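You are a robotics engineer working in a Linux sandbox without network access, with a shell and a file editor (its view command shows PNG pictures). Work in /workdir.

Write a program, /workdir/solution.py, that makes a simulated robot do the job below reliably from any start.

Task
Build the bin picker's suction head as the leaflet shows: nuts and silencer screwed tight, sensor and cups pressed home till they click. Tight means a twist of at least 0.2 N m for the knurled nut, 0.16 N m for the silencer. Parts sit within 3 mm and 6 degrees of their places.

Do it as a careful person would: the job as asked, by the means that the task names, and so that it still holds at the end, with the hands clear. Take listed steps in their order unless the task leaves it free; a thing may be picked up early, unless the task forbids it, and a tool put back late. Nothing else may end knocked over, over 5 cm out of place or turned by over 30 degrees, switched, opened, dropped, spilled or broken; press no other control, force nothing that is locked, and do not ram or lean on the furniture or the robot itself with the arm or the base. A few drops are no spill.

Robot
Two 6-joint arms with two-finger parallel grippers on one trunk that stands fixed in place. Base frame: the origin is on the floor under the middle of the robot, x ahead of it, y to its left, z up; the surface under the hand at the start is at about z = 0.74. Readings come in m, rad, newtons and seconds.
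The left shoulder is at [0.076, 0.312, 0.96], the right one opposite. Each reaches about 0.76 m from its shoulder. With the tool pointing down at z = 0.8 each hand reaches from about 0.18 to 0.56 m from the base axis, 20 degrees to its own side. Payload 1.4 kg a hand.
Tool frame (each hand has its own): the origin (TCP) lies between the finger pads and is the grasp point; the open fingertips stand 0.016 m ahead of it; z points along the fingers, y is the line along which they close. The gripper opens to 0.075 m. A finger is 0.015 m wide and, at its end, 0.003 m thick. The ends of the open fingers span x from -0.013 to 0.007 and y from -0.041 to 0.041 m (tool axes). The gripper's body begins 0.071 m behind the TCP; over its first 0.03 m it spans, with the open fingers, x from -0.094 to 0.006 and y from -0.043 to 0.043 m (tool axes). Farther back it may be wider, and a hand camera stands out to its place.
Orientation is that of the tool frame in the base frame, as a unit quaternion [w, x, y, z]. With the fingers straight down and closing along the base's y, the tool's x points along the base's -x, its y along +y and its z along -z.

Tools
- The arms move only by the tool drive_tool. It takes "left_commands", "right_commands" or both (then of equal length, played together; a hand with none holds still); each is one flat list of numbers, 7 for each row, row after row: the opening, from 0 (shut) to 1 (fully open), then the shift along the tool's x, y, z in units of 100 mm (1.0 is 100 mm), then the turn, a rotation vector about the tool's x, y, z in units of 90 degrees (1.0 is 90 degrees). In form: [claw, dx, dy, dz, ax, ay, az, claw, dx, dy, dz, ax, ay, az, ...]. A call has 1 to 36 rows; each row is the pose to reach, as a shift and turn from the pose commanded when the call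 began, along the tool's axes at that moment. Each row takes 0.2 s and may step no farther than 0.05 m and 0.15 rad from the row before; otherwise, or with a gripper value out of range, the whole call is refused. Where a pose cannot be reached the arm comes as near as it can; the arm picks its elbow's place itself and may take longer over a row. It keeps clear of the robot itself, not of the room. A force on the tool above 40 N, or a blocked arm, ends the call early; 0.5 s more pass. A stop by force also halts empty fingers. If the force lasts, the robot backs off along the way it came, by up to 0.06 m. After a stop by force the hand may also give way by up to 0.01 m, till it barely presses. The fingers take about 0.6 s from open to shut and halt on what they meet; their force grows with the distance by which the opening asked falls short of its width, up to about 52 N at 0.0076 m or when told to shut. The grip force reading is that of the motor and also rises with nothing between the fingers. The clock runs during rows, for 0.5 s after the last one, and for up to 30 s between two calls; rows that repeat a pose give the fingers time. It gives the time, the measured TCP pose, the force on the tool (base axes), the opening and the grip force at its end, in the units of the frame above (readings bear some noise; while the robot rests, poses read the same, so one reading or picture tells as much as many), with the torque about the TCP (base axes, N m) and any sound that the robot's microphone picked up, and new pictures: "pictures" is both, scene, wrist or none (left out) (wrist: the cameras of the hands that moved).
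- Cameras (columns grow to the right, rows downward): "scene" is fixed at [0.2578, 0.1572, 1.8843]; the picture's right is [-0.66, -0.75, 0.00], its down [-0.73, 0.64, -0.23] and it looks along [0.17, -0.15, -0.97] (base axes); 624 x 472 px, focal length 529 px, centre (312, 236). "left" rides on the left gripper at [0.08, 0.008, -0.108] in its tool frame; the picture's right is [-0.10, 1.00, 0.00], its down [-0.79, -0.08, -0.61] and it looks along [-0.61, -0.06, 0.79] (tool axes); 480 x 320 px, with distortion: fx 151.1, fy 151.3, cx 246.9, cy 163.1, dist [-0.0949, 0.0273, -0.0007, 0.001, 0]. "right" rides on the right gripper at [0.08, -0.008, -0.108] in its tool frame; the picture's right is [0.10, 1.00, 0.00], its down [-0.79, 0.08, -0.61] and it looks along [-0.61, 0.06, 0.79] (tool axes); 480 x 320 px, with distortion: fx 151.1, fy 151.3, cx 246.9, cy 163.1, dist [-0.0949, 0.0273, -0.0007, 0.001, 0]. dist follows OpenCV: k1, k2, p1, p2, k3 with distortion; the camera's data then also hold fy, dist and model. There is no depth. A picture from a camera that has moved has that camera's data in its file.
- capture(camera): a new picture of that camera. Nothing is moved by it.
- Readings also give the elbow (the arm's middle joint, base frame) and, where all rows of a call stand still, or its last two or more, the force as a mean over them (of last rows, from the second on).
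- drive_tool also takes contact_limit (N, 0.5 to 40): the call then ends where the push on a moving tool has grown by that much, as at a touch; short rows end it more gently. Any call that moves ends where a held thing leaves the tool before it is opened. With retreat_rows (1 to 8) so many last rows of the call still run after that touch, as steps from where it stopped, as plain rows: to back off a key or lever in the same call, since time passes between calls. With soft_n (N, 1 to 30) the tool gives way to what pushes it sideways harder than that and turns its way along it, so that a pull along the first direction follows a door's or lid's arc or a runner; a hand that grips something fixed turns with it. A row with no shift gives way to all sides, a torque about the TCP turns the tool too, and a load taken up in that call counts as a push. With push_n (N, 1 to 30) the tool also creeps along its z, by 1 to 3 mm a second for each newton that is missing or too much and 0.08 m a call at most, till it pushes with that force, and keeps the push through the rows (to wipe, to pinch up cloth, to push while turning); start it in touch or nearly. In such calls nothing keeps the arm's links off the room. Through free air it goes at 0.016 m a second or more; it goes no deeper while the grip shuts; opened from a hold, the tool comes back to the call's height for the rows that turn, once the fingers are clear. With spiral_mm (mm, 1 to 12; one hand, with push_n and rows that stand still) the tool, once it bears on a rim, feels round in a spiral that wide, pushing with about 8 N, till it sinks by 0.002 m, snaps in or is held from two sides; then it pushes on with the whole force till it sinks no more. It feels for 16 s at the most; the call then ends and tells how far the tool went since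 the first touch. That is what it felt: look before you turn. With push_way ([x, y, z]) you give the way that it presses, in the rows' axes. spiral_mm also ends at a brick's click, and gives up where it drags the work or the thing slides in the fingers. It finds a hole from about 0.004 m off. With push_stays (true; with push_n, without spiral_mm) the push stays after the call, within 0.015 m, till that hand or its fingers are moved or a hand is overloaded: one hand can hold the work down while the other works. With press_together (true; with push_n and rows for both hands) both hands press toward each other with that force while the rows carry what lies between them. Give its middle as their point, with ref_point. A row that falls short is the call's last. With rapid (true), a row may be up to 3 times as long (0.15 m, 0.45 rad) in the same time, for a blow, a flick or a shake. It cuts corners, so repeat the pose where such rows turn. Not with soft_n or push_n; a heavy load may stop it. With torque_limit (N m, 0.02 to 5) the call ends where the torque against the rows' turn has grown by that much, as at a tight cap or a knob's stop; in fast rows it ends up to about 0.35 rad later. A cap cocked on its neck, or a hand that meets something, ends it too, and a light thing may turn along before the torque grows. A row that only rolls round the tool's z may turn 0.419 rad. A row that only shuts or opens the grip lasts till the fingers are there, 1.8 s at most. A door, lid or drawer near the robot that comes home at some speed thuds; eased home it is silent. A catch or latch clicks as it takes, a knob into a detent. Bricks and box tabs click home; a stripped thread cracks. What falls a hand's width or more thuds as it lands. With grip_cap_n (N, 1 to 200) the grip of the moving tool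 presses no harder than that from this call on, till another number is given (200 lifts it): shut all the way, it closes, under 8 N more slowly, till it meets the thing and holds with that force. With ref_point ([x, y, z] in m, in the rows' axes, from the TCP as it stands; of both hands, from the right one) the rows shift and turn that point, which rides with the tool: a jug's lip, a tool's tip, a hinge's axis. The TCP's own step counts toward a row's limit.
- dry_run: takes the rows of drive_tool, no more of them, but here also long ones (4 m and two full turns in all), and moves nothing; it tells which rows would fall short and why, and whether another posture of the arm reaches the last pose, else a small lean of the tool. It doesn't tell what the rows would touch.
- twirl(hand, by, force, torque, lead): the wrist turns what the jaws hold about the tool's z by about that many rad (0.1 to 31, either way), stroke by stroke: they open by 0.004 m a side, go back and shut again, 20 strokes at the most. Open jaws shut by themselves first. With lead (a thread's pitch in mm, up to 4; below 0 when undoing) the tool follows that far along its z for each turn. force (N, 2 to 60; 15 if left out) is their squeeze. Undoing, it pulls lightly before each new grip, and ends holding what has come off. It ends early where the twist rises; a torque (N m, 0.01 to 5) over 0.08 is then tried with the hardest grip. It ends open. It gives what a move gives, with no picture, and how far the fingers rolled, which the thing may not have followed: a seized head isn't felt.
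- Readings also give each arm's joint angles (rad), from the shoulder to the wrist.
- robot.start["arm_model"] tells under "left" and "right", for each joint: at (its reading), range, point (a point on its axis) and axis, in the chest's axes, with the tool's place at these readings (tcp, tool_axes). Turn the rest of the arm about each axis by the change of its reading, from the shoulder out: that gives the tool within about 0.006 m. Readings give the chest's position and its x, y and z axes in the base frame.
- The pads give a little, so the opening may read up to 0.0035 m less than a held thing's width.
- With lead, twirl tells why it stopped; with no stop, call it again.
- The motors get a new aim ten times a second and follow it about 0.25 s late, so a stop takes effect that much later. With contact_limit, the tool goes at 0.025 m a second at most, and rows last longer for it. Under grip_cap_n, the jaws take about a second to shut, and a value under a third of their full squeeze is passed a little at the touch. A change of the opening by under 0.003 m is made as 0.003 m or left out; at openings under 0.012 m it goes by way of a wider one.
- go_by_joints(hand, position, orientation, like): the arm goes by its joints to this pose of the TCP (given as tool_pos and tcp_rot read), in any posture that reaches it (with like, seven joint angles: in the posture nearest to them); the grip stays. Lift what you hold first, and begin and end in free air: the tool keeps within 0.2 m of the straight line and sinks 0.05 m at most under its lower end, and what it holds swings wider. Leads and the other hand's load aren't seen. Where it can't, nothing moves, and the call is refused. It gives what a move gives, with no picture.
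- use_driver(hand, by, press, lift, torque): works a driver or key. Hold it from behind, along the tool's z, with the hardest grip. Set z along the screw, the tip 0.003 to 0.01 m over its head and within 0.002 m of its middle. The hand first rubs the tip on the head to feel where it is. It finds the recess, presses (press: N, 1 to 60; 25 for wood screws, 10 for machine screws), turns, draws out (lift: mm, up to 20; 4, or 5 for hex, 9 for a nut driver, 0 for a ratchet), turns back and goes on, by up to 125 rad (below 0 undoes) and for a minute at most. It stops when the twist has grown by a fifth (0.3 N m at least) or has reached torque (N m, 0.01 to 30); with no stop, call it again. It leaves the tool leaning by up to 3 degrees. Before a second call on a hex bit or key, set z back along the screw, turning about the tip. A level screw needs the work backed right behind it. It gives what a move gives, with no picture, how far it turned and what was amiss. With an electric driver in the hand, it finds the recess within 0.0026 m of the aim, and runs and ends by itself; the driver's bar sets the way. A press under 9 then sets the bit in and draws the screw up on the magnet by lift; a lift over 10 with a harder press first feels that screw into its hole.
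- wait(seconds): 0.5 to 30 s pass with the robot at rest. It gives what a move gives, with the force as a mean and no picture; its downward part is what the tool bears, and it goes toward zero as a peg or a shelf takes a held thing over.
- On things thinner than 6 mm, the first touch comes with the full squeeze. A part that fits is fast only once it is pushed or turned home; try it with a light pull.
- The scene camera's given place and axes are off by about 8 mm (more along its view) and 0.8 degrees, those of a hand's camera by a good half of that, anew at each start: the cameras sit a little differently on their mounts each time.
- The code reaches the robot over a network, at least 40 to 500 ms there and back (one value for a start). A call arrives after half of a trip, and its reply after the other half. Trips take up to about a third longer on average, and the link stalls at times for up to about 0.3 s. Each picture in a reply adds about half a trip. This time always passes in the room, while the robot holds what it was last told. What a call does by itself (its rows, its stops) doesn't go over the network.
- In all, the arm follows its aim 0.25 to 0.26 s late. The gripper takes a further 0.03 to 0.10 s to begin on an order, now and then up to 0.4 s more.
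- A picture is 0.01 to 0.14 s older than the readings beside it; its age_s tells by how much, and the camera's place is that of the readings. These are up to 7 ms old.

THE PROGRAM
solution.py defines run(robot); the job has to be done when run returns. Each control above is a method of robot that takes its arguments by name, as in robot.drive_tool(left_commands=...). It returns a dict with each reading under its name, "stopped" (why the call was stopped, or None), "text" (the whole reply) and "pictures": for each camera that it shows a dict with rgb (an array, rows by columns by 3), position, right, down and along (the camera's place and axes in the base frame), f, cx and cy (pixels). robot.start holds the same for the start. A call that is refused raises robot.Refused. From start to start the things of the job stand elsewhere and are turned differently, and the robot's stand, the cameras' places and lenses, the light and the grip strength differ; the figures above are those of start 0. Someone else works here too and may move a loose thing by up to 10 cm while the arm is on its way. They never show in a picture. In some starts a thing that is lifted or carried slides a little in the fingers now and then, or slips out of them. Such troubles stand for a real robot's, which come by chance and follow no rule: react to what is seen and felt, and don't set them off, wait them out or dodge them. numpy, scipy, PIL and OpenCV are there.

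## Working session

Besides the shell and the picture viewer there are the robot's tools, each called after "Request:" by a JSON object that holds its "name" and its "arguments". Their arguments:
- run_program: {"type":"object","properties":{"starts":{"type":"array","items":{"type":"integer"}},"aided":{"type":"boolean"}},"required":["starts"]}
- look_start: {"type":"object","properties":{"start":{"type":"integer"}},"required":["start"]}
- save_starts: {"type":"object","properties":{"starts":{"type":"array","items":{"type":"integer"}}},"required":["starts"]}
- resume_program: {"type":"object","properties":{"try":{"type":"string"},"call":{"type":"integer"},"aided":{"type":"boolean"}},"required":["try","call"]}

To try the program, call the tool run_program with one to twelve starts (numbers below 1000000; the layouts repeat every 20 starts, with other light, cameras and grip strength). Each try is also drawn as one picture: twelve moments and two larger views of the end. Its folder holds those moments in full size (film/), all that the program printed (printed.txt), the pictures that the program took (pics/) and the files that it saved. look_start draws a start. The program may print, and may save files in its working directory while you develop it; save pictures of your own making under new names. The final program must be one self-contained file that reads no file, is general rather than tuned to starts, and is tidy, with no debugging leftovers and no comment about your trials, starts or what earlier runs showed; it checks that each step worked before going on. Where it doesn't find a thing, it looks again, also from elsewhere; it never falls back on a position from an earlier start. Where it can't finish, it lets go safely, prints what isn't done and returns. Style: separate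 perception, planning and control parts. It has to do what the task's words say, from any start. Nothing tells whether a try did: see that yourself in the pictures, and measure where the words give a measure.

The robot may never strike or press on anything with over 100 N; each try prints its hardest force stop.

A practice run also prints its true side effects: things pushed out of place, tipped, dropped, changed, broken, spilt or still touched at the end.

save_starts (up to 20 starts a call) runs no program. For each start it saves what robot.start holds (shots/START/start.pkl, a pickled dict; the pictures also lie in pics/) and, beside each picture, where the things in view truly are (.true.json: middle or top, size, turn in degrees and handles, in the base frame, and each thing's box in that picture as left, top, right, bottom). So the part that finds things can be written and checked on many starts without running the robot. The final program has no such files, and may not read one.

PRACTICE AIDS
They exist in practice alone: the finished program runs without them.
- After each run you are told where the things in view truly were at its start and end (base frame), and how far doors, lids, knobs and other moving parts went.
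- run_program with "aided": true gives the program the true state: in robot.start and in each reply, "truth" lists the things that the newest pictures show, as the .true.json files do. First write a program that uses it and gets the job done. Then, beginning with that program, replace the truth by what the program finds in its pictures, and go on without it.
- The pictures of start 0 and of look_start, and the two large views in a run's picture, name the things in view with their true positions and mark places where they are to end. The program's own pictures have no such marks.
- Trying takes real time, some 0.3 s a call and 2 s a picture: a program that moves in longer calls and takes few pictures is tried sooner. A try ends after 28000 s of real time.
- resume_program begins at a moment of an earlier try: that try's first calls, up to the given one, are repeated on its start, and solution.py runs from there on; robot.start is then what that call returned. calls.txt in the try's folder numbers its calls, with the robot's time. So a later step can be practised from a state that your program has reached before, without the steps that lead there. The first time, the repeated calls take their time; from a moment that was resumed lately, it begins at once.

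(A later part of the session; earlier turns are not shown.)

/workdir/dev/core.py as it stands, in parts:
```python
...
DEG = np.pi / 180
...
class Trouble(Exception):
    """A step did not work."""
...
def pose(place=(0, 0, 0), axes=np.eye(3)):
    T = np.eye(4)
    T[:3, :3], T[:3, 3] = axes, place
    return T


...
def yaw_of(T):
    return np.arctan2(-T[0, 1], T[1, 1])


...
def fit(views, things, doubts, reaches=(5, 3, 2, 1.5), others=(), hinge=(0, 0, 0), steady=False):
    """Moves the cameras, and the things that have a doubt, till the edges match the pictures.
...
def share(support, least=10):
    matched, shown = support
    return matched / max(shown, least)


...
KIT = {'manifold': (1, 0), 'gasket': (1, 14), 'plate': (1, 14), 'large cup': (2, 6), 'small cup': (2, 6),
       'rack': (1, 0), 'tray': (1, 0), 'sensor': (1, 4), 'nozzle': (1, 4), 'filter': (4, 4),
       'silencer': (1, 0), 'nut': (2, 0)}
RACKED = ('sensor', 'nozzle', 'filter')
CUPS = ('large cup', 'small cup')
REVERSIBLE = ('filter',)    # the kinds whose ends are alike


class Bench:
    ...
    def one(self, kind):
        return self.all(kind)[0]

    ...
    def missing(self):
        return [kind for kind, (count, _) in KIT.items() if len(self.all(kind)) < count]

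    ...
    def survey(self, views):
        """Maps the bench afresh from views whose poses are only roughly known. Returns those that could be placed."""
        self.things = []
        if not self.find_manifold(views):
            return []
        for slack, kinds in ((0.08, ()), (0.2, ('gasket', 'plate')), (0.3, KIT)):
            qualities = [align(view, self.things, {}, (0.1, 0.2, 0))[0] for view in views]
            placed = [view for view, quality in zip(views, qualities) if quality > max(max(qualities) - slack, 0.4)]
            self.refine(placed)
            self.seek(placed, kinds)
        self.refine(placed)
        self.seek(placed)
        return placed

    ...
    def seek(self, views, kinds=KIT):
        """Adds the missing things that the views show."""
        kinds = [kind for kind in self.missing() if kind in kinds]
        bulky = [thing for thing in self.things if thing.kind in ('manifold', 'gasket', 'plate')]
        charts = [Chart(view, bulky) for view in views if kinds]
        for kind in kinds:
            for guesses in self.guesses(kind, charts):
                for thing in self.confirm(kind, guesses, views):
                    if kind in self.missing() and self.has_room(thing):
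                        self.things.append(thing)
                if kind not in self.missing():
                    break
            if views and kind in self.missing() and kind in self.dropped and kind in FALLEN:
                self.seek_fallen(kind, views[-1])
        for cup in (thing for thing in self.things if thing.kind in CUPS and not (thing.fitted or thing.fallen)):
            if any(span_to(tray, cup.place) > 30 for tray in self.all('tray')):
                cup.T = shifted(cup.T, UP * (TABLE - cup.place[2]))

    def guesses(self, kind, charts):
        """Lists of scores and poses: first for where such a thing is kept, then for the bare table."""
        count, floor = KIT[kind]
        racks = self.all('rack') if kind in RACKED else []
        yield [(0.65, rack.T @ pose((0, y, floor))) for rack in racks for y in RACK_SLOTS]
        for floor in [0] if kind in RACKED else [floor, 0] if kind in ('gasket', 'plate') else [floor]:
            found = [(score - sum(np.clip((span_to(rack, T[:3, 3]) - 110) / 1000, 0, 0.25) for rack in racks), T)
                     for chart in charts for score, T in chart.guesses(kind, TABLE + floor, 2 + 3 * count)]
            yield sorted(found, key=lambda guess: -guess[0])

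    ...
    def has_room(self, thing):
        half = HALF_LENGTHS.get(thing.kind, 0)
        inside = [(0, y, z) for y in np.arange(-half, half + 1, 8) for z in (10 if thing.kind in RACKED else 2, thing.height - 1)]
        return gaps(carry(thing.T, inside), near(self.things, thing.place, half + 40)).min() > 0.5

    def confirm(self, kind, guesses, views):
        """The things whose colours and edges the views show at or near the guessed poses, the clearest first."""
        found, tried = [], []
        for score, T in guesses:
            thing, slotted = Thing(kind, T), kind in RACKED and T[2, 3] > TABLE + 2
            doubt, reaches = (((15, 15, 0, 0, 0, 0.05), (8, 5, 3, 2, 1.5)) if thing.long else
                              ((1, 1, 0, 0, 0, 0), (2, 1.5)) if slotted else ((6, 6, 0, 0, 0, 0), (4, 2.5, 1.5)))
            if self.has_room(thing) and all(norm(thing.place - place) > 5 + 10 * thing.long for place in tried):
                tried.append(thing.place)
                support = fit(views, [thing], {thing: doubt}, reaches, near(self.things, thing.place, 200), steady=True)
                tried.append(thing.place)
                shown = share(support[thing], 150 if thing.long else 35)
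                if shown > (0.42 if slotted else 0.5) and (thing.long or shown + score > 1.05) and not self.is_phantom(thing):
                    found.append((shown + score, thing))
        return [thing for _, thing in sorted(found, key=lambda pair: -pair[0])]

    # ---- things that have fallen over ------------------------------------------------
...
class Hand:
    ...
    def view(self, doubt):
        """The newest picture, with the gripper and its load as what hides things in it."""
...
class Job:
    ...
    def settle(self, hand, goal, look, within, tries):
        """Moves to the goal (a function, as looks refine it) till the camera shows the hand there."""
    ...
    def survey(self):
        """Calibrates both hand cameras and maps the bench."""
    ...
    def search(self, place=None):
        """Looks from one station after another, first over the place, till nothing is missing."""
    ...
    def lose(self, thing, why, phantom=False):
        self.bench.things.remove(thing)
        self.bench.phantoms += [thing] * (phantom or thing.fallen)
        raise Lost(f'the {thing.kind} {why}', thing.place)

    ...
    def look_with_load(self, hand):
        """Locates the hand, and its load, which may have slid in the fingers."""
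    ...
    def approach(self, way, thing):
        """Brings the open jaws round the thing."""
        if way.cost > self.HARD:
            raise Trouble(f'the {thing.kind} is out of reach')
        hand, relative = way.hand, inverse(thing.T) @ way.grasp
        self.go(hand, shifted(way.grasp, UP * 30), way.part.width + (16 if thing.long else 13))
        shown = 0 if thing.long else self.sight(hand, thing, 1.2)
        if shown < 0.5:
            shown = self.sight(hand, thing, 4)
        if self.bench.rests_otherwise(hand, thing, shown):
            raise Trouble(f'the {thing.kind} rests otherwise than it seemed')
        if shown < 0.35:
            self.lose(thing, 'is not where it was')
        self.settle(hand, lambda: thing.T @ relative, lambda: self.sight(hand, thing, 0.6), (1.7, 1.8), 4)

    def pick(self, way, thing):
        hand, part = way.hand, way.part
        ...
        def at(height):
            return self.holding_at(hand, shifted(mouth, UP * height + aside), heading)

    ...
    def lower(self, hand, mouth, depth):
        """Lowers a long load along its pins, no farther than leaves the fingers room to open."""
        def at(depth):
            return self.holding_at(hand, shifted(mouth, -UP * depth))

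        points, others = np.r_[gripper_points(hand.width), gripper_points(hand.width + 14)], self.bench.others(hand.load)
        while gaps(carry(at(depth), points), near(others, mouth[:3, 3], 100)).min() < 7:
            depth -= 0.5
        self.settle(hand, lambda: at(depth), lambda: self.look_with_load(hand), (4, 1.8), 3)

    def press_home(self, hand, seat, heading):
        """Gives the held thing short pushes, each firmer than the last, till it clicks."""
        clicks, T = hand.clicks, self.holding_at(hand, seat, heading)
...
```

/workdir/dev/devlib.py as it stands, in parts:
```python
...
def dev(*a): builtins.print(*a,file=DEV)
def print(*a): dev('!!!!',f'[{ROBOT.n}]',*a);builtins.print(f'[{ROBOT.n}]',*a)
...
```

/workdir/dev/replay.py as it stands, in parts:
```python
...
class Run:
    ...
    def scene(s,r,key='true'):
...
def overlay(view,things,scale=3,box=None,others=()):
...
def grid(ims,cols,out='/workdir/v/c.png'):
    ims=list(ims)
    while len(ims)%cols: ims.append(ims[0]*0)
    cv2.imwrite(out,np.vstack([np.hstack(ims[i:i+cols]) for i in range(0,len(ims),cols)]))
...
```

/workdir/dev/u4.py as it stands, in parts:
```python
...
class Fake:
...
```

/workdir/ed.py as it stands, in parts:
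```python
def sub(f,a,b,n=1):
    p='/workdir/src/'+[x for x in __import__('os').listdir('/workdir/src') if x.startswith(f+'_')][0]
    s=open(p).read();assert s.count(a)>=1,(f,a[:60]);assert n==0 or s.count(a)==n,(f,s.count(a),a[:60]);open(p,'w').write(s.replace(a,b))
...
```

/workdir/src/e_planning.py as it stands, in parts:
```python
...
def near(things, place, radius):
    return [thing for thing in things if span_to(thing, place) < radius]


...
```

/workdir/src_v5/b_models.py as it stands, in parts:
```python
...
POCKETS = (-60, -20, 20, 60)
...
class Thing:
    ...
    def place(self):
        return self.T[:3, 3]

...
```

```bash
cd /workdir; awk '/fit \(.plate/{f=1} f{print} /recover/{if(f)exit}' runs/047_start154/dev.txt | cut -c1-250
```

```text
######## fit ('plate', 0) call 69 t=208 cpu=32 real=347
---- pick plate [581.6 449.3 754.0] l c=0.6 ln=32 h=0>
[70] r move w=31.6 F=[-5.8 2.4 -3.0] Mz=-0.03 off=[0.8 0.5 -2.2] [0.1 -0.2 0.1]
[71] l move q=0.81 sur=[2.5 -0.7 0.4] plate:0.54 w=64.7 F=[-1.2 0.4 -0.8] Mz=-0.04 off=[2.3 -1.2 -0.2] [-0.6 0.5 -0.3] TRUE=[581 405 769] 0/-90 e-t=[-0.7 41.0 0.1]
[72] l settle q=-1.00 sur=[0.0 0.0 0.0] plate:-1.00 w=64.7 F=[0.0 0.2 1.0] Mz=-0.01 off=[0.1 -0.2 -0.0] [0.0 0.2 -0.0] TRUE=[581 405 769] 0/-90 e-t=[-0.7 41.0 0.0]
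[73] l pick q=1.00 sur=[0.5 0.3 -0.9] plate:0.49 w=48.0 F=[0.5 0.4 1.0] Mz=-0.08 TRUE=[581 404 769] 0/-90 e-t=[-1.1 42.3 -0.1]
[74] l move q=0.75 sur=[-1.6 -1.2 -1.2]  w=48.0 F=[11.2 -7.0 -0.7] Mz=-0.06 off=[-2.8 -0.2 -0.9] [0.9 0.6 -0.4] TRUE=[564   9 867] 1/-91 e-t=[-1.6 40.7 1.1]
      load q=0.42 moved=[0.7 -0.1 -0.5] [-0.0 -0.4 -0.1] foot=[563.6 51.8 852.6] rv=[0.9 0.2 -0.4] e-t=[-1.0 40.6 0.6]
[75] l settle q=0.76 sur=[0.2 0.7 0.7]  w=48.0 F=[1.8 -0.5 -1.6] Mz=-0.01 off=[-1.0 2.6 -1.2] [0.4 -0.0 0.2] TRUE=[566  12 853] 1/-90 e-t=[-1.5 40.3 0.8]
      load q=0.41 moved=[0.2 -0.0 -0.2] [0.2 0.2 -0.0] foot=[565.3 54.3 838.6] rv=[0.6 0.2 0.3] e-t=[-1.3 40.2 0.6]
[76] l settle q=0.76 sur=[0.1 0.6 -0.8]  w=48.0 F=[3.9 -2.6 -3.2] Mz=0.00 off=[0.0 0.9 -0.2] [0.3 -0.1 -0.0] TRUE=[567  11 855] 1/-90 e-t=[-1.4 39.5 -0.2]
      load q=0.41 moved=[-0.2 -0.0 0.2] [0.2 0.1 0.2] foot=[566.1 52.6 840.0] rv=[0.5 -0.1 0.3] e-t=[-1.6 39.4 -0.0]
[77] l enter q=0.60 sur=[0.2 -0.4 0.4]  w=48.0 F=[3.3 -1.4 -0.1] Mz=-0.06 off=[-2.9 1.4 -5.3] [0.6 1.3 0.0] TRUE=[563  11 841] 2/-91 e-t=[-1.0 40.2 0.6]
      load q=0.43 moved=[-0.1 -0.2 -0.2] [-0.4 0.3 -0.3] foot=[562.2 53.1 826.5] rv=[0.2 1.6 -0.1] e-t=[-1.0 40.1 0.5]
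[78] l enter q=0.67 sur=[0.0 -0.6 0.4]  w=48.0 F=[0.9 -0.2 -1.4] Mz=-0.04 off=[-1.0 -0.4 1.3] [-0.2 0.2 0.1] TRUE=[565  10 840] 1/-90 e-t=[-0.6 39.0 0.3]
      load q=0.46 moved=[-0.0 0.2 -0.1] [0.4 0.3 0.3] foot=[565.0 51.1 825.2] rv=[0.1 0.5 0.6] e-t=[-0.5 39.1 0.2]
[79] l settle q=0.72 sur=[-0.1 -0.0 1.0]  w=48.0 F=[-1.9 1.8 1.0] Mz=-0.03 off=[5.1 -5.3 14.4] [-1.9 -2.1 -0.2] TRUE=[572   4 839] 3/-91 e-t=[-0.6 39.4 -1.5]
      load q=0.44 moved=[-0.6 0.0 0.1] [0.2 1.1 0.2] foot=[572.0 44.9 822.6] rv=[-1.6 -1.0 0.2] e-t=[-0.9 39.3 -1.4]
[80] l settle q=0.76 sur=[-0.3 -0.1 0.0]  w=48.0 F=[1.5 -0.4 2.0] Mz=-0.08 off=[5.0 -5.7 14.3] [-1.9 -2.0 -0.1] TRUE=[573   4 838] 4/-91 e-t=[-1.7 39.0 -0.7]
      load q=0.43 moved=[-0.4 -0.0 0.0] [0.0 0.8 0.0] foot=[572.2 44.4 822.4] rv=[-1.9 -1.2 0.1] e-t=[-1.9 38.9 -0.6]
[81] l settle q=0.78 sur=[0.0 -0.6 0.3]  w=48.0 F=[2.2 -1.7 2.5] Mz=-0.15 off=[5.8 -6.3 13.7] [-1.9 -1.3 0.0] TRUE=[573   4 838] 3/-91 e-t=[-1.2 38.4 -1.2]
      load q=0.44 moved=[-1.1 0.2 0.2] [0.5 1.6 0.6] foot=[571.7 44.2 822.0] rv=[-1.4 0.3 0.8] e-t=[-1.9 38.5 -1.0]
[82] l release q=0.72 sur=[-0.5 -0.3 0.2] plate:0.20 w=62.0 F=[0.4 -0.2 -0.7] Mz=0.02 off=[-2.1 2.4 -6.4] [0.7 0.2 0.4] TRUE=[582   3 834] 33/-95 e-t=[-16.5 46.5 -11.0]
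[83] l check_seat q=0.68 sur=[-0.6 0.3 0.8] plate:0.22 w=62.0 F=[-1.2 1.0 -0.4] Mz=-0.01 off=[-2.2 2.2 -6.2] [0.7 0.4 0.2] TRUE=[582   3 834] 33/-95 e-t=[-16.5 46.5 -11.0]
!!!! [83] Trying again, as the plate does not sit in its place.
######## recover (array([566.2, 51.5, 808.0]),) call 83 t=247 cpu=37 real=400
```

```bash
cd /workdir/dev; head -3 ../runs/047_start154/dev.txt | cut -c1-400; cat > u8.py <<'E'
from u4 import *
import u4
Job.search=lambda s,p=None:None
_c=Bench.confirm
def cf(self,kind,guesses,views):
    if kind in('plate','gasket') and guesses: print(kind,len(views),[(round(float(s),2),T[:3,3].round(),round(yaw_of(T)/DEG)) for s,T in guesses][:8])
    r=_c(self,kind,guesses,views)
    if kind in('plate','gasket') and guesses: print('  ->',[(t.place.round(),round(share(fit(views,[t],{},(1.5,),near(self.things,t.place,200),steady=True)[t],150),2)) for t in r])
    cf.views=views
    return r
Bench.confirm=cf
R=Run('047_start154');job=Job(Fake(R));job.survey();print(job.bench.one('plate').place)
grid([overlay(v,job.bench.things,2) for v in cf.views],2)
E
OMP_NUM_THREADS=1 python3 u8.py; sed -n 1,258p ../src/b_models.py | grep -n -i -A14 "def plate\|'plate'" | head -80
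```

```text
[5] l move w=74.9 F=[1.4 0.3 0.3] Mz=0.04 off=[-0.4 0.0 -0.2] [0.1 0.0 0.2]
SURVEY [566.2 51.5 740.0] 0.2 gasket[-0.4 -1.6] plate[1.1 42.3] large cup[-0.2 1.9] large cup[-0.6 0.8] small cup[-0.2 0.8] small cup[-0.2 2.4] sensor[0.5 -2.1] nozzle[-0.2 -1.8] filter[0.0 -1.8] filter[0.2 -1.8] filter[0.1 -2.0] filter[0.1 -1.9] silencer[0.1 -0.8] nut[0.3 -0.1] nut[0.1 -0.1]
######## fit ('nozzle', 160) call 7 t=21 cpu=19 real=91
gasket 4 [(0.79, array([592.0, -308.0, 754.0]), 2), (0.79, array([593.0, -307.0, 754.0]), 2), (0.72, array([592.0, -310.0, 754.0]), 2), (0.59, array([592.0, -305.0, 754.0]), 6), (0.33, array([586.0, -191.0, 754.0]), 2), (0.33, array([589.0, -190.0, 754.0]), 2), (0.32, array([669.0, -426.0, 754.0]), 74), (0.32, array([595.0, -428.0, 754.0]), 2)]
  -> [(array([593.0, -307.0, 754.0]), 0.84)]
plate 4 [(0.68, array([600.0, 436.0, 754.0]), -2), (0.6, array([683.0, -111.0, 754.0]), 2), (0.58, array([678.0, -34.0, 754.0]), -2), (0.58, array([603.0, 426.0, 754.0]), -2), (0.57, array([688.0, -136.0, 754.0]), 6), (0.53, array([681.0, 94.0, 754.0]), -2), (0.53, array([680.0, 27.0, 754.0]), 2), (0.51, array([603.0, 409.0, 754.0]), -2)]
  -> [(array([595.0, 452.0, 754.0]), 0.53), (array([595.0, 410.0, 754.0]), 0.67)]
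[581.6 449.3 754.0]
139:    'plate': [Block((-27.9, -120.2, 0), (27.9, 120.2, 16.2), 'white'), *[Ring(y, 16.2, 4.4, 'hole', n=12) for y in STUDS],
140-              *[Round(y, 19.2, 30, 4, tint='brass', n=8) for y in POCKETS],
141-              *[Round(y, 16.2, 19.2, 6, tint='brass', foot=True, n=12) for y in POCKETS]],
142-    'filter': [Round(0, 0, 3.6, 8.6, tint='hole', foot=True, cap=False), Ring(0, 3.6, 8.6, 'bright', wall=-1),
143-               Round(0, 3.6, 22.3, 8.8, tint='pale', cap=False), Ring(0, 22.3, 8.6, 'bright', wall=1),
144-               Round(0, 22.3, 26, 8.8, 7.8, tint='hole')],
145-    'nozzle': [Round(0, 0, 40, 6.4, tint='brass', n=12), Ring(0, 40.5, 2.8, 'dark', n=10)],
146-    'sensor': [Round(0, 0, 37, 8.8), Round(0, 37, 44.3, 8.7, tint='yellow'), Ring(0, 37, 8.7, 'yellow', wall=-1),
147-               Ring(0, 44.4, 5.3, 'yellow', True, n=12)],
148-    'nut': [Round(0, 0, 4, 9), Round(0, 4, 15.3, 13.8, tint='grey', n=14), Ring(0, 15, 13.3, 'bright', wall=-1),
149-            Ring(0, 16.4, 8.9, 'brass'), Ring(0, 16.1, 4.2, 'dark', n=10)],
150-    'silencer': [Round(0, 0, 33, 15.7, tint='hole', foot=True), Round(0, 33, 35.5, 15.7, 14.3, tint='hole'),
151-                 Ring(0, 36, 10.9, 'rim')],
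152-    'large cup': [Round(0, 0, 11, 8.8, tint='green', foot=True, cap=False), Round(0, 13, 33, 16),
153-                  Round(0, 33, 34, 18, tint='green', n=28)],
--
181:HALF_LENGTHS = {'manifold': 200, 'rack': 128, 'tray': 115, 'gasket': 120, 'plate': 120}
182-FIXTURES = ('manifold', 'rack', 'tray')
183-
184-
185-class Thing:
186-    def __init__(self, kind, T, fallen=False, shapes=None):
187-        self.kind, self.T, self.fallen = kind, T, fallen
188-        self.shapes = shapes or (FALLEN if fallen else MODELS)[kind]
189-        self.rest = T                   # where it was last taken from
190-        self.fitted = False             # it sits on the manifold
191-
192-    def become(self, other):
193-        self.T, self.fallen, self.shapes = other.T, other.fallen, other.shapes
194-
195-    @property
```

View /workdir/v/c.png

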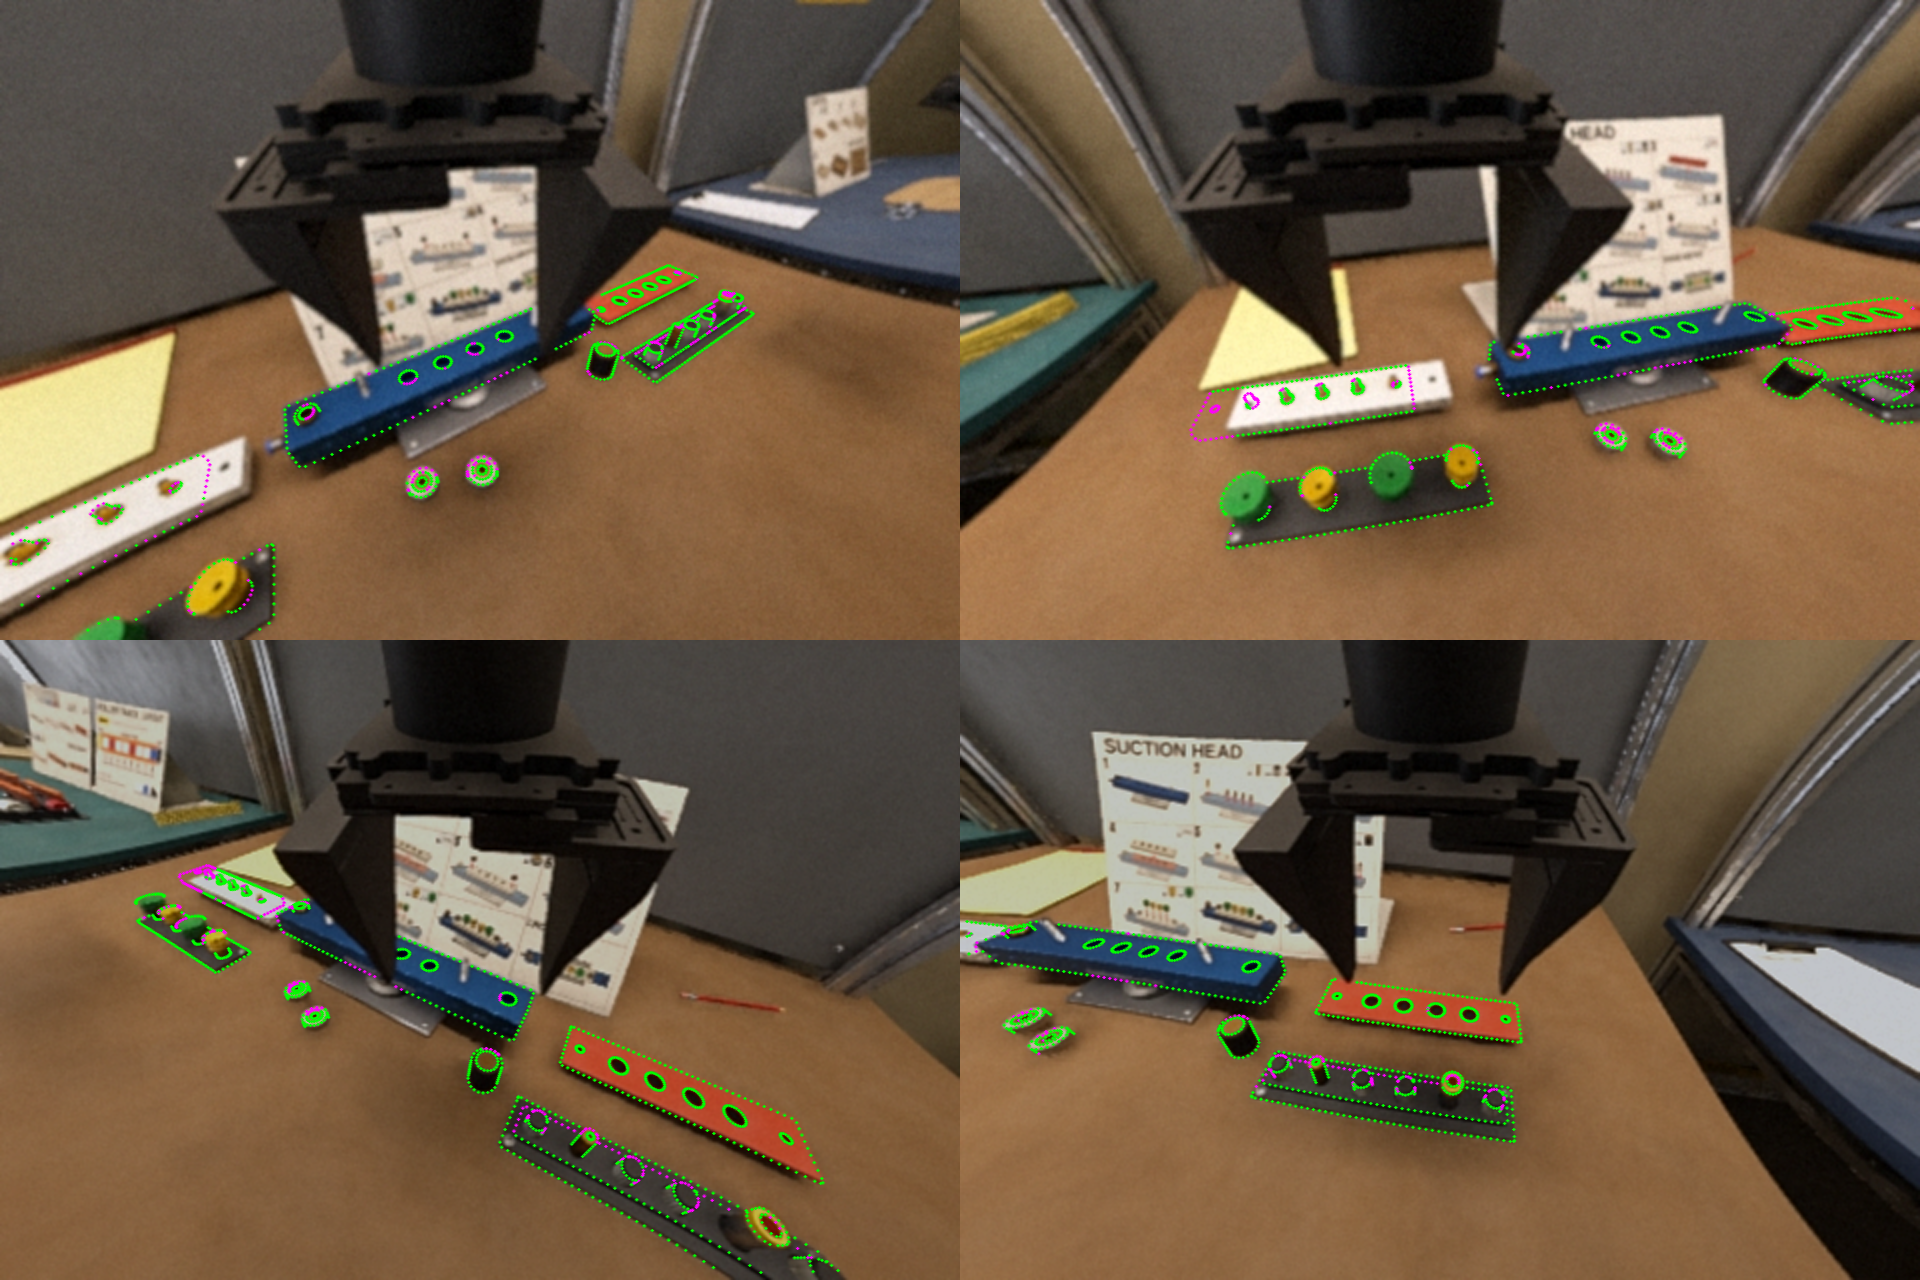

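```bash
cd /workdir; cat > dev/u9.py <<'E'
import re,glob,numpy as np
out=[]
for f in sorted(glob.glob('/workdir/runs/0[34][12367]_start*/dev.txt')):
    L=open(f).read().splitlines();kind=None;last=None;ld=None
    for l in L:
        if l.startswith('######## fit'): kind=l.split("'")[1]
        if kind in('gasket','plate'):
            if ' settle ' in l: last=l
            if l.startswith('      load'): ld=l
            if ' release ' in l and last:
                o=np.array(re.search(r'off=\[(.*?)\]',last)[1].split(),float);ft=np.array(re.search(r'foot=\[(.*?)\]',ld)[1].split(),float)
                out.append((kind,round(o[2],1),ft[2],float(re.search(r'q=([\d.]+)',ld)[1]),f.split('/')[3]));last=None
for k in('gasket','plate'):
    v=[o[1:] for o in out if o[0]==k];print(k,len(v));print(' off',sorted(v)[::-1][:6]);print(' foot',sorted(v,key=lambda x:-x[1])[:6],np.median([x[1] for x in v]));print(' q',sorted(v,key=lambda x:x[2])[:6])
E
python3 dev/u9.py; awk '/^\[10[2-9]\]|^\[11[0-9]\]|!!!!|stand up|attitude/' runs/047_start136/dev.txt | cut -c1-200 | head -50
```

```text
gasket 57
 off [(np.float64(1.8), np.float64(822.8), 0.89, '047_start154'), (np.float64(1.6), np.float64(818.6), 0.93, '032_start107'), (np.float64(1.4), np.float64(824.9), 0.88, '047_start147'), (np.float64(1.4), np.float64(821.0), 0.83, '041_start121'), (np.float64(1.2), np.float64(819.2), 0.79, '033_start110'), (np.float64(1.1), np.float64(824.1), 0.87, '046_start135')]
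 foot [(np.float64(1.0), np.float64(825.0), 0.87, '047_start150'), (np.float64(1.4), np.float64(824.9), 0.88, '047_start147'), (np.float64(1.1), np.float64(824.1), 0.87, '046_start135'), (np.float64(-0.1), np.float64(823.9), 0.87, '047_start134'), (np.float64(0.6), np.float64(823.7), 0.92, '047_start145'), (np.float64(-0.4), np.float64(823.5), 0.86, '047_start152')] 819.8
 q [(np.float64(-1.4), np.float64(817.0), 0.77, '041_start131'), (np.float64(1.2), np.float64(819.2), 0.79, '033_start110'), (np.float64(-1.9), np.float64(818.7), 0.8, '032_start85'), (np.float64(0.8), np.float64(819.3), 0.82, '032_start104'), (np.float64(-0.6), np.float64(818.0), 0.82, '041_start124'), (np.float64(1.1), np.float64(823.1), 0.82, '046_start141')]
plate 56
 off [(np.float64(13.7), np.float64(822.0), 0.44, '047_start154'), (np.float64(1.4), np.float64(809.5), 0.79, '033_start111'), (np.float64(0.8), np.float64(808.9), 0.71, '033_start119'), (np.float64(0.8), np.float64(808.8), 0.72, '032_start101'), (np.float64(0.7), np.float64(808.9), 0.76, '041_start126'), (np.float64(0.7), np.float64(808.8), 0.74, '032_start103')]
 foot [(np.float64(13.7), np.float64(822.0), 0.44, '047_start154'), (np.float64(1.4), np.float64(809.5), 0.79, '033_start111'), (np.float64(0.8), np.float64(808.9), 0.71, '033_start119'), (np.float64(0.7), np.float64(808.9), 0.76, '041_start126'), (np.float64(0.8), np.float64(808.8), 0.72, '032_start101'), (np.float64(0.7), np.float64(808.8), 0.74, '032_start103')] 808.4
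 q [(np.float64(13.7), np.float64(822.0), 0.44, '047_start154'), (np.float64(0.2), np.float64(807.9), 0.61, '047_start136'), (np.float64(-0.1), np.float64(807.9), 0.65, '046_start136'), (np.float64(0.2), np.float64(808.2), 0.66, '033_start109'), (np.float64(0.5), np.float64(808.5), 0.67, '046_start135'), (np.float64(0.4), np.float64(808.4), 0.69, '033_start112')]
[102] r release q=0.91 sur=[0.5 0.3 0.1] gasket:0.93 w=31.7 F=[0.7 0.4 -0.5] Mz=-0.01 off=[1.1 0.9 1.3] [0.1 0.3 0.2] TRUE=[615   0 806] 0/-90 e-t=[-0.2 -0.5 0.2]
[103] r move w=31.7 F=[-0.4 0.7 -1.5] Mz=-0.03 off=[-0.8 0.4 -0.9] [-0.1 -0.1 -0.4]
[104] l move q=0.83 sur=[0.7 -2.2 1.4] plate:0.83 w=65.4 F=[-0.2 -1.1 0.9] Mz=0.01 off=[-1.3 -2.1 -0.4] [-0.7 0.2 -0.2] TRUE=[631 355 769] 0/-90 e-t=[0.1 0.1 -0.2]
[105] l settle q=0.93 sur=[0.0 -0.0 0.3] plate:0.69 w=65.4 F=[-0.7 -0.2 0.8] Mz=0.01 off=[-1.4 0.1 -2.4] [-0.2 0.6 0.1] TRUE=[631 355 769] 0/-90 e-t=[-0.1 0.1 0.1]
[106] l settle q=0.93 sur=[-0.3 0.7 -0.7] plate:0.69 w=65.4 F=[2.8 0.5 -2.0] Mz=-0.01 off=[0.4 0.4 -1.1] [0.0 0.1 -0.0] TRUE=[631 355 769] 0/-90 e-t=[-0.2 0.2 0.1]
[107] l pick q=0.93 sur=[0.1 -0.5 0.2] plate:0.75 w=48.1 F=[2.9 0.9 0.1] Mz=0.01 TRUE=[631 355 769] 0/-90 e-t=[-0.6 0.3 0.2]
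[108] l move w=0.0 F=[-2.2 -0.8 -1.1] Mz=0.02 off=[29.5 354.5 6.6] [0.3 -4.1 -0.4] STOP stopped in row 10 (left hand): the held thing left the tool; the commanded pose is now the measured one
!!!! [108] Trying again, as the left arm was stopped: stopped in row 10 (left hand): the held thing left the tool; the commanded pose is now the measured one.
[109] l move q=0.92 sur=[1.7 2.0 -0.9]  w=75.0 F=[-1.9 0.1 -0.4] Mz=-0.03 off=[1.7 1.7 8.9] [-0.6 0.1 -0.1]
[110] l move q=0.94 sur=[-0.5 -0.2 0.5] plate:0.83 w=65.0 F=[3.2 -0.4 0.5] Mz=0.04 off=[-1.3 -0.1 -0.7] [0.3 0.2 0.4] TRUE=[626 356 769] 0/-89 e-t=[0.3 -0.3 0.2]
[111] l settle q=1.00 sur=[0.7 0.0 0.0] plate:0.74 w=65.0 F=[0.0 0.9 1.0] Mz=0.02 off=[0.1 -0.3 0.9] [0.1 0.1 0.2] TRUE=[626 356 769] 0/-89 e-t=[0.1 -0.3 0.1]
[112] l pick q=1.00 sur=[-0.2 0.0 0.0] plate:0.74 w=48.1 F=[-2.4 -0.7 0.6] Mz=0.05 TRUE=[626 355 769] 0/-89 e-t=[-0.1 0.6 0.2]
[113] l move q=0.92 sur=[-2.5 -1.0 -3.4]  w=48.1 F=[-4.2 3.2 -3.1] Mz=-0.06 off=[-4.8 0.5 -3.6] [0.7 0.1 -0.6] TRUE=[612   0 865] 1/-91 e-t=[-1.4 0.1 0.4]
[114] l settle q=0.96 sur=[1.1 0.4 -0.4]  w=48.1 F=[-1.8 1.0 -2.8] Mz=0.05 off=[-1.0 1.1 -1.2] [0.5 0.8 -0.0] TRUE=[615   1 854] 1/-90 e-t=[-0.8 -0.1 -0.3]
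[115] l settle q=0.96 sur=[-0.3 0.6 -0.4]  w=48.1 F=[2.2 -2.0 -2.6] Mz=0.00 off=[-1.6 2.0 -4.4] [0.4 0.8 0.1] TRUE=[615   2 850] 1/-90 e-t=[-1.4 -0.3 0.5]
[116] l settle q=0.97 sur=[0.1 0.5 0.1]  w=48.1 F=[-1.2 0.1 -3.9] Mz=-0.05 off=[0.4 0.6 0.9] [-0.1 -0.1 -0.2] TRUE=[617   0 856] 0/-90 e-t=[-1.0 0.0 -0.1]
[117] l enter q=0.93 sur=[1.3 1.1 0.8]  w=48.1 F=[0.9 -0.9 -0.6] Mz=0.04 off=[-1.1 1.5 -8.8] [0.0 0.5 0.4] TRUE=[615   1 838] 1/-90 e-t=[-0.8 -0.0 0.1]
[118] l settle q=0.96 sur=[-0.2 -0.7 -0.7]  w=48.1 F=[1.8 -0.7 -2.0] Mz=-0.02 off=[0.4 0.3 0.2] [0.0 0.3 0.1] TRUE=[616   0 823] 0/-90 e-t=[-0.3 -0.2 0.2]
[119] l release q=0.91 sur=[-0.2 -0.9 0.9] plate:0.74 w=61.9 F=[1.7 -2.0 0.1] Mz=-0.03 off=[1.7 -2.4 4.6] [-0.2 -0.7 0.1] TRUE=[616   0 823] 0/-90 e-t=[-0.3 -0.5 -0.0]
!!!! [331] Trying again, as the silencer is not where it was.
!!!! [460] The suction head is built.
```

```bash
cd /workdir; grep -n "^POCKETS\|^STUDS\|POCKETS =" src/b_models.py; cat > /tmp/e.py <<'E'
import sys;sys.path.insert(0,'/workdir')
from ed import *
sub('d','''                    found.append((shown + score, thing))
        return [thing for _, thing in sorted(found, key=lambda pair: -pair[0])]
''','''                    found.append((shown + score * (0.2 if thing.long else 1), thing))
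        return [thing for _, thing in sorted(found, key=lambda pair: -pair[0])]

    def lies_farther_along(self, thing, views):
        """Whether the views show a part with a row of holes better one hole farther along, to where it is then moved."""
        found, others = [], near(self.others(thing), thing.place, 200)
        for shift in (0, POCKETS[1] - POCKETS[0], POCKETS[0] - POCKETS[1]) if thing.kind in PERFORATED else (0,):
            other = Thing(thing.kind, thing.T @ pose((0, shift, 0)))
            support = fit(views, [other], {other: (4, 4, 0, 0, 0, 0.02)}, (3, 2, 1.5), others, steady=True)
            found.append((share(support[other], 150) - 0.05 * bool(shift), shift, other.T))
        _, shift, T = max(found, key=lambda option: option[0])
        thing.T = T if shift else thing.T
        return bool(shift)
''')
sub('d',''' if thing.kind in PERFORATED else (0,):''',':')
sub('d','''                    if kind in self.missing() and self.has_room(thing):
                        self.things.append(thing)
''','''                    if kind in self.missing() and self.has_room(thing):
                        self.things.append(thing)
                        if kind in PERFORATED:
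                            self.lies_farther_along(thing, views)
''')
sub('d','''CUPS = ('large cup', 'small cup')
''','''CUPS = ('large cup', 'small cup')
PERFORATED = ('gasket', 'plate')
''')
sub('d',"for slack, kinds in ((0.08, ()), (0.2, ('gasket', 'plate')), (0.3, KIT)):","for slack, kinds in ((0.08, ()), (0.2, PERFORATED), (0.3, KIT)):")
sub('d',"if thing.kind in ('manifold', 'gasket', 'plate')]","if thing.kind in ('manifold', *PERFORATED)]")
sub('d',"[floor, 0] if kind in ('gasket', 'plate') else","[floor, 0] if kind in PERFORATED else")
sub('g','''            self.lose(thing, 'is not where it was')
''','''            self.lose(thing, 'is not where it was')
        if thing.long and self.bench.lies_farther_along(thing, [self.bench.last_view]):
            raise Trouble(f'the {thing.kind} lies farther along than it seemed')
''')
sub('g','''        self.settle(hand, lambda: at(depth), lambda: self.look_with_load(hand), (4, 1.8), 3)
''','''        self.settle(hand, lambda: at(depth), lambda: self.look_with_load(hand), (4, 1.8), 3)
        if hand.load.place[2] > mouth[2, 3] - depth + 6:
            raise Trouble(f'the {hand.load.kind} does not slide down its pins')
''')
E
python3 /tmp/e.py; python3 build.py devlib; cd dev; cat > u10.py <<'E'
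from replay import *
import glob
for d in sorted(glob.glob('/workdir/runs/04[67]_start*')):
    R=Run(d);done=set();s=d.split('/')[-1]
    for r in R.LOOKS:
        ks=[r['things'][i][0] for i in r['loose']]
        if ks and ks[0] in PERFORATED and ks[0] not in done and 'after' in r:
            done.add(ks[0]);b,h,l=R.scene(r);t=next(iter(l));v=h.view((0,)*6);o=[]
            for sh in(0,40,-40):
                x=Thing(t.kind,t.T@pose((0,sh,0)));su=fit([v],[x],{x:(4,4,0,0,0,0.02)},(3,2,1.5),near(b.others(t),t.place,200),steady=True)[x];o.append(share(su,150))
            s+=f' {t.kind} '+' '.join(f'{q:.2f}' for q in o)+(' MOVED' if b.lies_farther_along(t,[v]) else '')
    print(s)
E
OMP_NUM_THREADS=1 python3 u10.py
```

```text
121:POCKETS = (-60, -20, 20, 60)
122:STUDS = (-104, 104)
1917 lines ['devlib']
046_start132 gasket 0.98 0.63 0.61 plate 0.79 0.50 0.50
046_start133 gasket 0.89 0.56 0.58 plate 0.78 0.49 0.49
046_start134 gasket 0.96 0.62 0.63 plate 0.79 0.47 0.50
046_start135 gasket 0.98 0.65 0.63 plate 0.79 0.51 0.53
046_start136 gasket 0.91 0.58 0.59 plate 0.82 0.51 0.54
046_start137 gasket 0.96 0.59 0.61 plate 0.79 0.49 0.50
046_start138 gasket 0.96 0.64 0.61 plate 0.79 0.50 0.50
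046_start139 gasket 0.93 0.61 0.60 plate 0.79 0.50 0.52
046_start140 gasket 0.94 0.64 0.62 plate 0.78 0.50 0.49
046_start141 gasket 0.91 0.61 0.60 plate 0.77 0.48 0.49
046_start142 gasket 0.98 0.61 0.63 plate 0.78 0.51 0.49
046_start144 gasket 0.99 0.63 0.63 plate 0.80 0.49 0.52
047_start134 gasket 0.98 0.63 0.65 plate 0.78 0.48 0.52
047_start136 gasket 0.89 0.56 0.57 plate 0.83 0.53 0.56
047_start145 gasket 0.94 0.61 0.61 plate 0.79 0.51 0.51
047_start146 gasket 0.92 0.61 0.59 plate 0.80 0.49 0.50
047_start147 gasket 0.97 0.65 0.61 plate 0.79 0.48 0.50
047_start148 gasket 0.95 0.62 0.61 plate 0.80 0.51 0.50
047_start149 gasket 0.88 0.56 0.57 plate 0.79 0.50 0.52
047_start150 gasket 0.92 0.61 0.58 plate 0.77 0.48 0.51
047_start151 gasket 0.93 0.61 0.59 plate 0.81 0.52 0.54
047_start152 gasket 0.95 0.63 0.61 plate 0.79 0.48 0.48
047_start153 gasket 0.93 0.60 0.61 plate 0.81 0.51 0.54
047_start154 gasket 0.94 0.59 0.58 plate 0.54 0.41 0.84 MOVED
```

```bash
cd /workdir; for f in runs/03[23]_start*/dev.txt runs/04[167]_start*/dev.txt; do awk -v f=$(basename $(dirname $f)) '/---- pick/{p=$0} /STOP.*left the tool/{print f, substr(p,11,45), substr($0,1,110), substr($0,index($0,"STOP"),24)} /has left the/{print f, substr(p,11,45), $0}' $f; done | cut -c1-230; for f in runs/03[23]_start*/dev.txt runs/04[167]_start*/dev.txt; do grep -h '!!!!' $f | grep -v "built\|Not done" | sed 's/.*\] //' | cut -c1-70 | sort -u; done | sort | uniq -c | sort -rn
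```

```text
033_start113 nut [451.6 97.8 740.0] r c=4.8 ln=42 h=45>[76 [157] r move w=0.0 F=[0.3 0.5 0.2] Mz=0.01 off=[-114.2 147.3 -3.1] [0.2 -0.3 19.1] STOP stopped in row 9 (righ STOP stopped in row 9 (r
033_start116 nut [479.6 106.8 740.0] l c=5.6 ln=42 h=-25>[ [93] l move w=0.0 F=[0.2 -0.5 0.3] Mz=-0.02 off=[-136.1 7.0 1.1] [-0.4 -1.0 -5.2] STOP stopped in row 7 (left  STOP stopped in row 7 (l
041_start126 gasket [582.5 -305.9 754.0] r c=1.5 ln=48 h=0 [59] r move w=0.0 F=[2.6 -0.7 -1.7] Mz=0.11 off=[17.9 -317.4 14.0] [-0.1 -0.9 0.3] STOP stopped in row 9 (righ STOP stopped in row 9 (r
041_start126 sensor [478.8 -349.5 744.0] r c=0.8 ln=24 h=- [326] r move w=0.0 F=[-0.2 -0.1 1.1] Mz=0.02 off=[-86.8 -236.8 -39.4] [0.0 -0.3 -27.5] STOP stopped in row 6 ( STOP stopped in row 6 (r
041_start128 sensor [476.5 -349.8 744.0] r c=0.9 ln=27 h=- [340] r move w=0.0 F=[1.8 -0.1 0.4] Mz=-0.01 off=[-87.8 -235.0 -30.9] [0.2 -1.0 -26.9] STOP stopped in row 5 ( STOP stopped in row 5 (r
046_start134 filter [456.7 480.1 740.0] l c=6.7 ln=42 h=4> [54] l pick w=0.0 F=[-0.2 0.3 0.8] Mz=-0.01 STOP stopped in row 1 (left hand): the held thing left the tool; t STOP stopped in row 1 (l
047_start136 plate [635.3 355.5 754.0] l c=1.6 ln=50 h=-0> [108] l move w=0.0 F=[-2.2 -0.8 -1.1] Mz=0.02 off=[29.5 354.5 6.6] [0.3 -4.1 -0.4] STOP stopped in row 10 (lef STOP stopped in row 10 (
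      7 Trying again, as the nut is not where it was.
      4 Trying again, as the silencer is not where it was.
      2 Trying again, as the right arm was stopped: stopped in row 9 (right ha
      2 Trying again, as the nut is not between the jaws.
      2 Trying again, as the nut does not get tight.
      2 Trying again, as the large cup is not where it was.
      2 Trying again, as the filter is not where it was.
      1 Trying again, as the sensor cannot be found.
      1 Trying again, as the right arm was stopped: stopped in row 6 (right ha
      1 Trying again, as the right arm was stopped: stopped in row 5 (right ha
      1 Trying again, as the plate does not sit in its place.
      1 Trying again, as the plate cannot be found.
      1 Trying again, as the nut does not go in.
      1 Trying again, as the nut cannot be found.
      1 Trying again, as the left arm was stopped: stopped in row 7 (left hand
      1 Trying again, as the left arm was stopped: stopped in row 10 (left han
      1 Trying again, as the left arm was stopped: stopped in row 1 (left hand
      1 Trying again, as the left arm was stopped: out of reach.
      1 Trying again, as the jaws closed to 32 mm on the filter.
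      1 Trying again, as the jaws closed to 28 mm on the filter.
      1 Trying again, as the jaws closed to 0 mm on the filter.
      1 Trying again, as the gasket does not sit in its place.
      1 Trying again, as the gasket cannot be found.
      1 Stopped, as the sensor cannot be found.
      1 Stopped, as the plate cannot be found.
      1 Stopped, as the nut is not where it was.
      1 Stopped, as the nut cannot be found.
      1 Stopped, as the left arm was stopped: out of reach.
      1 Stopped, as the large cup is not where it was.
      1 Stopped, as the gasket cannot be found.
```

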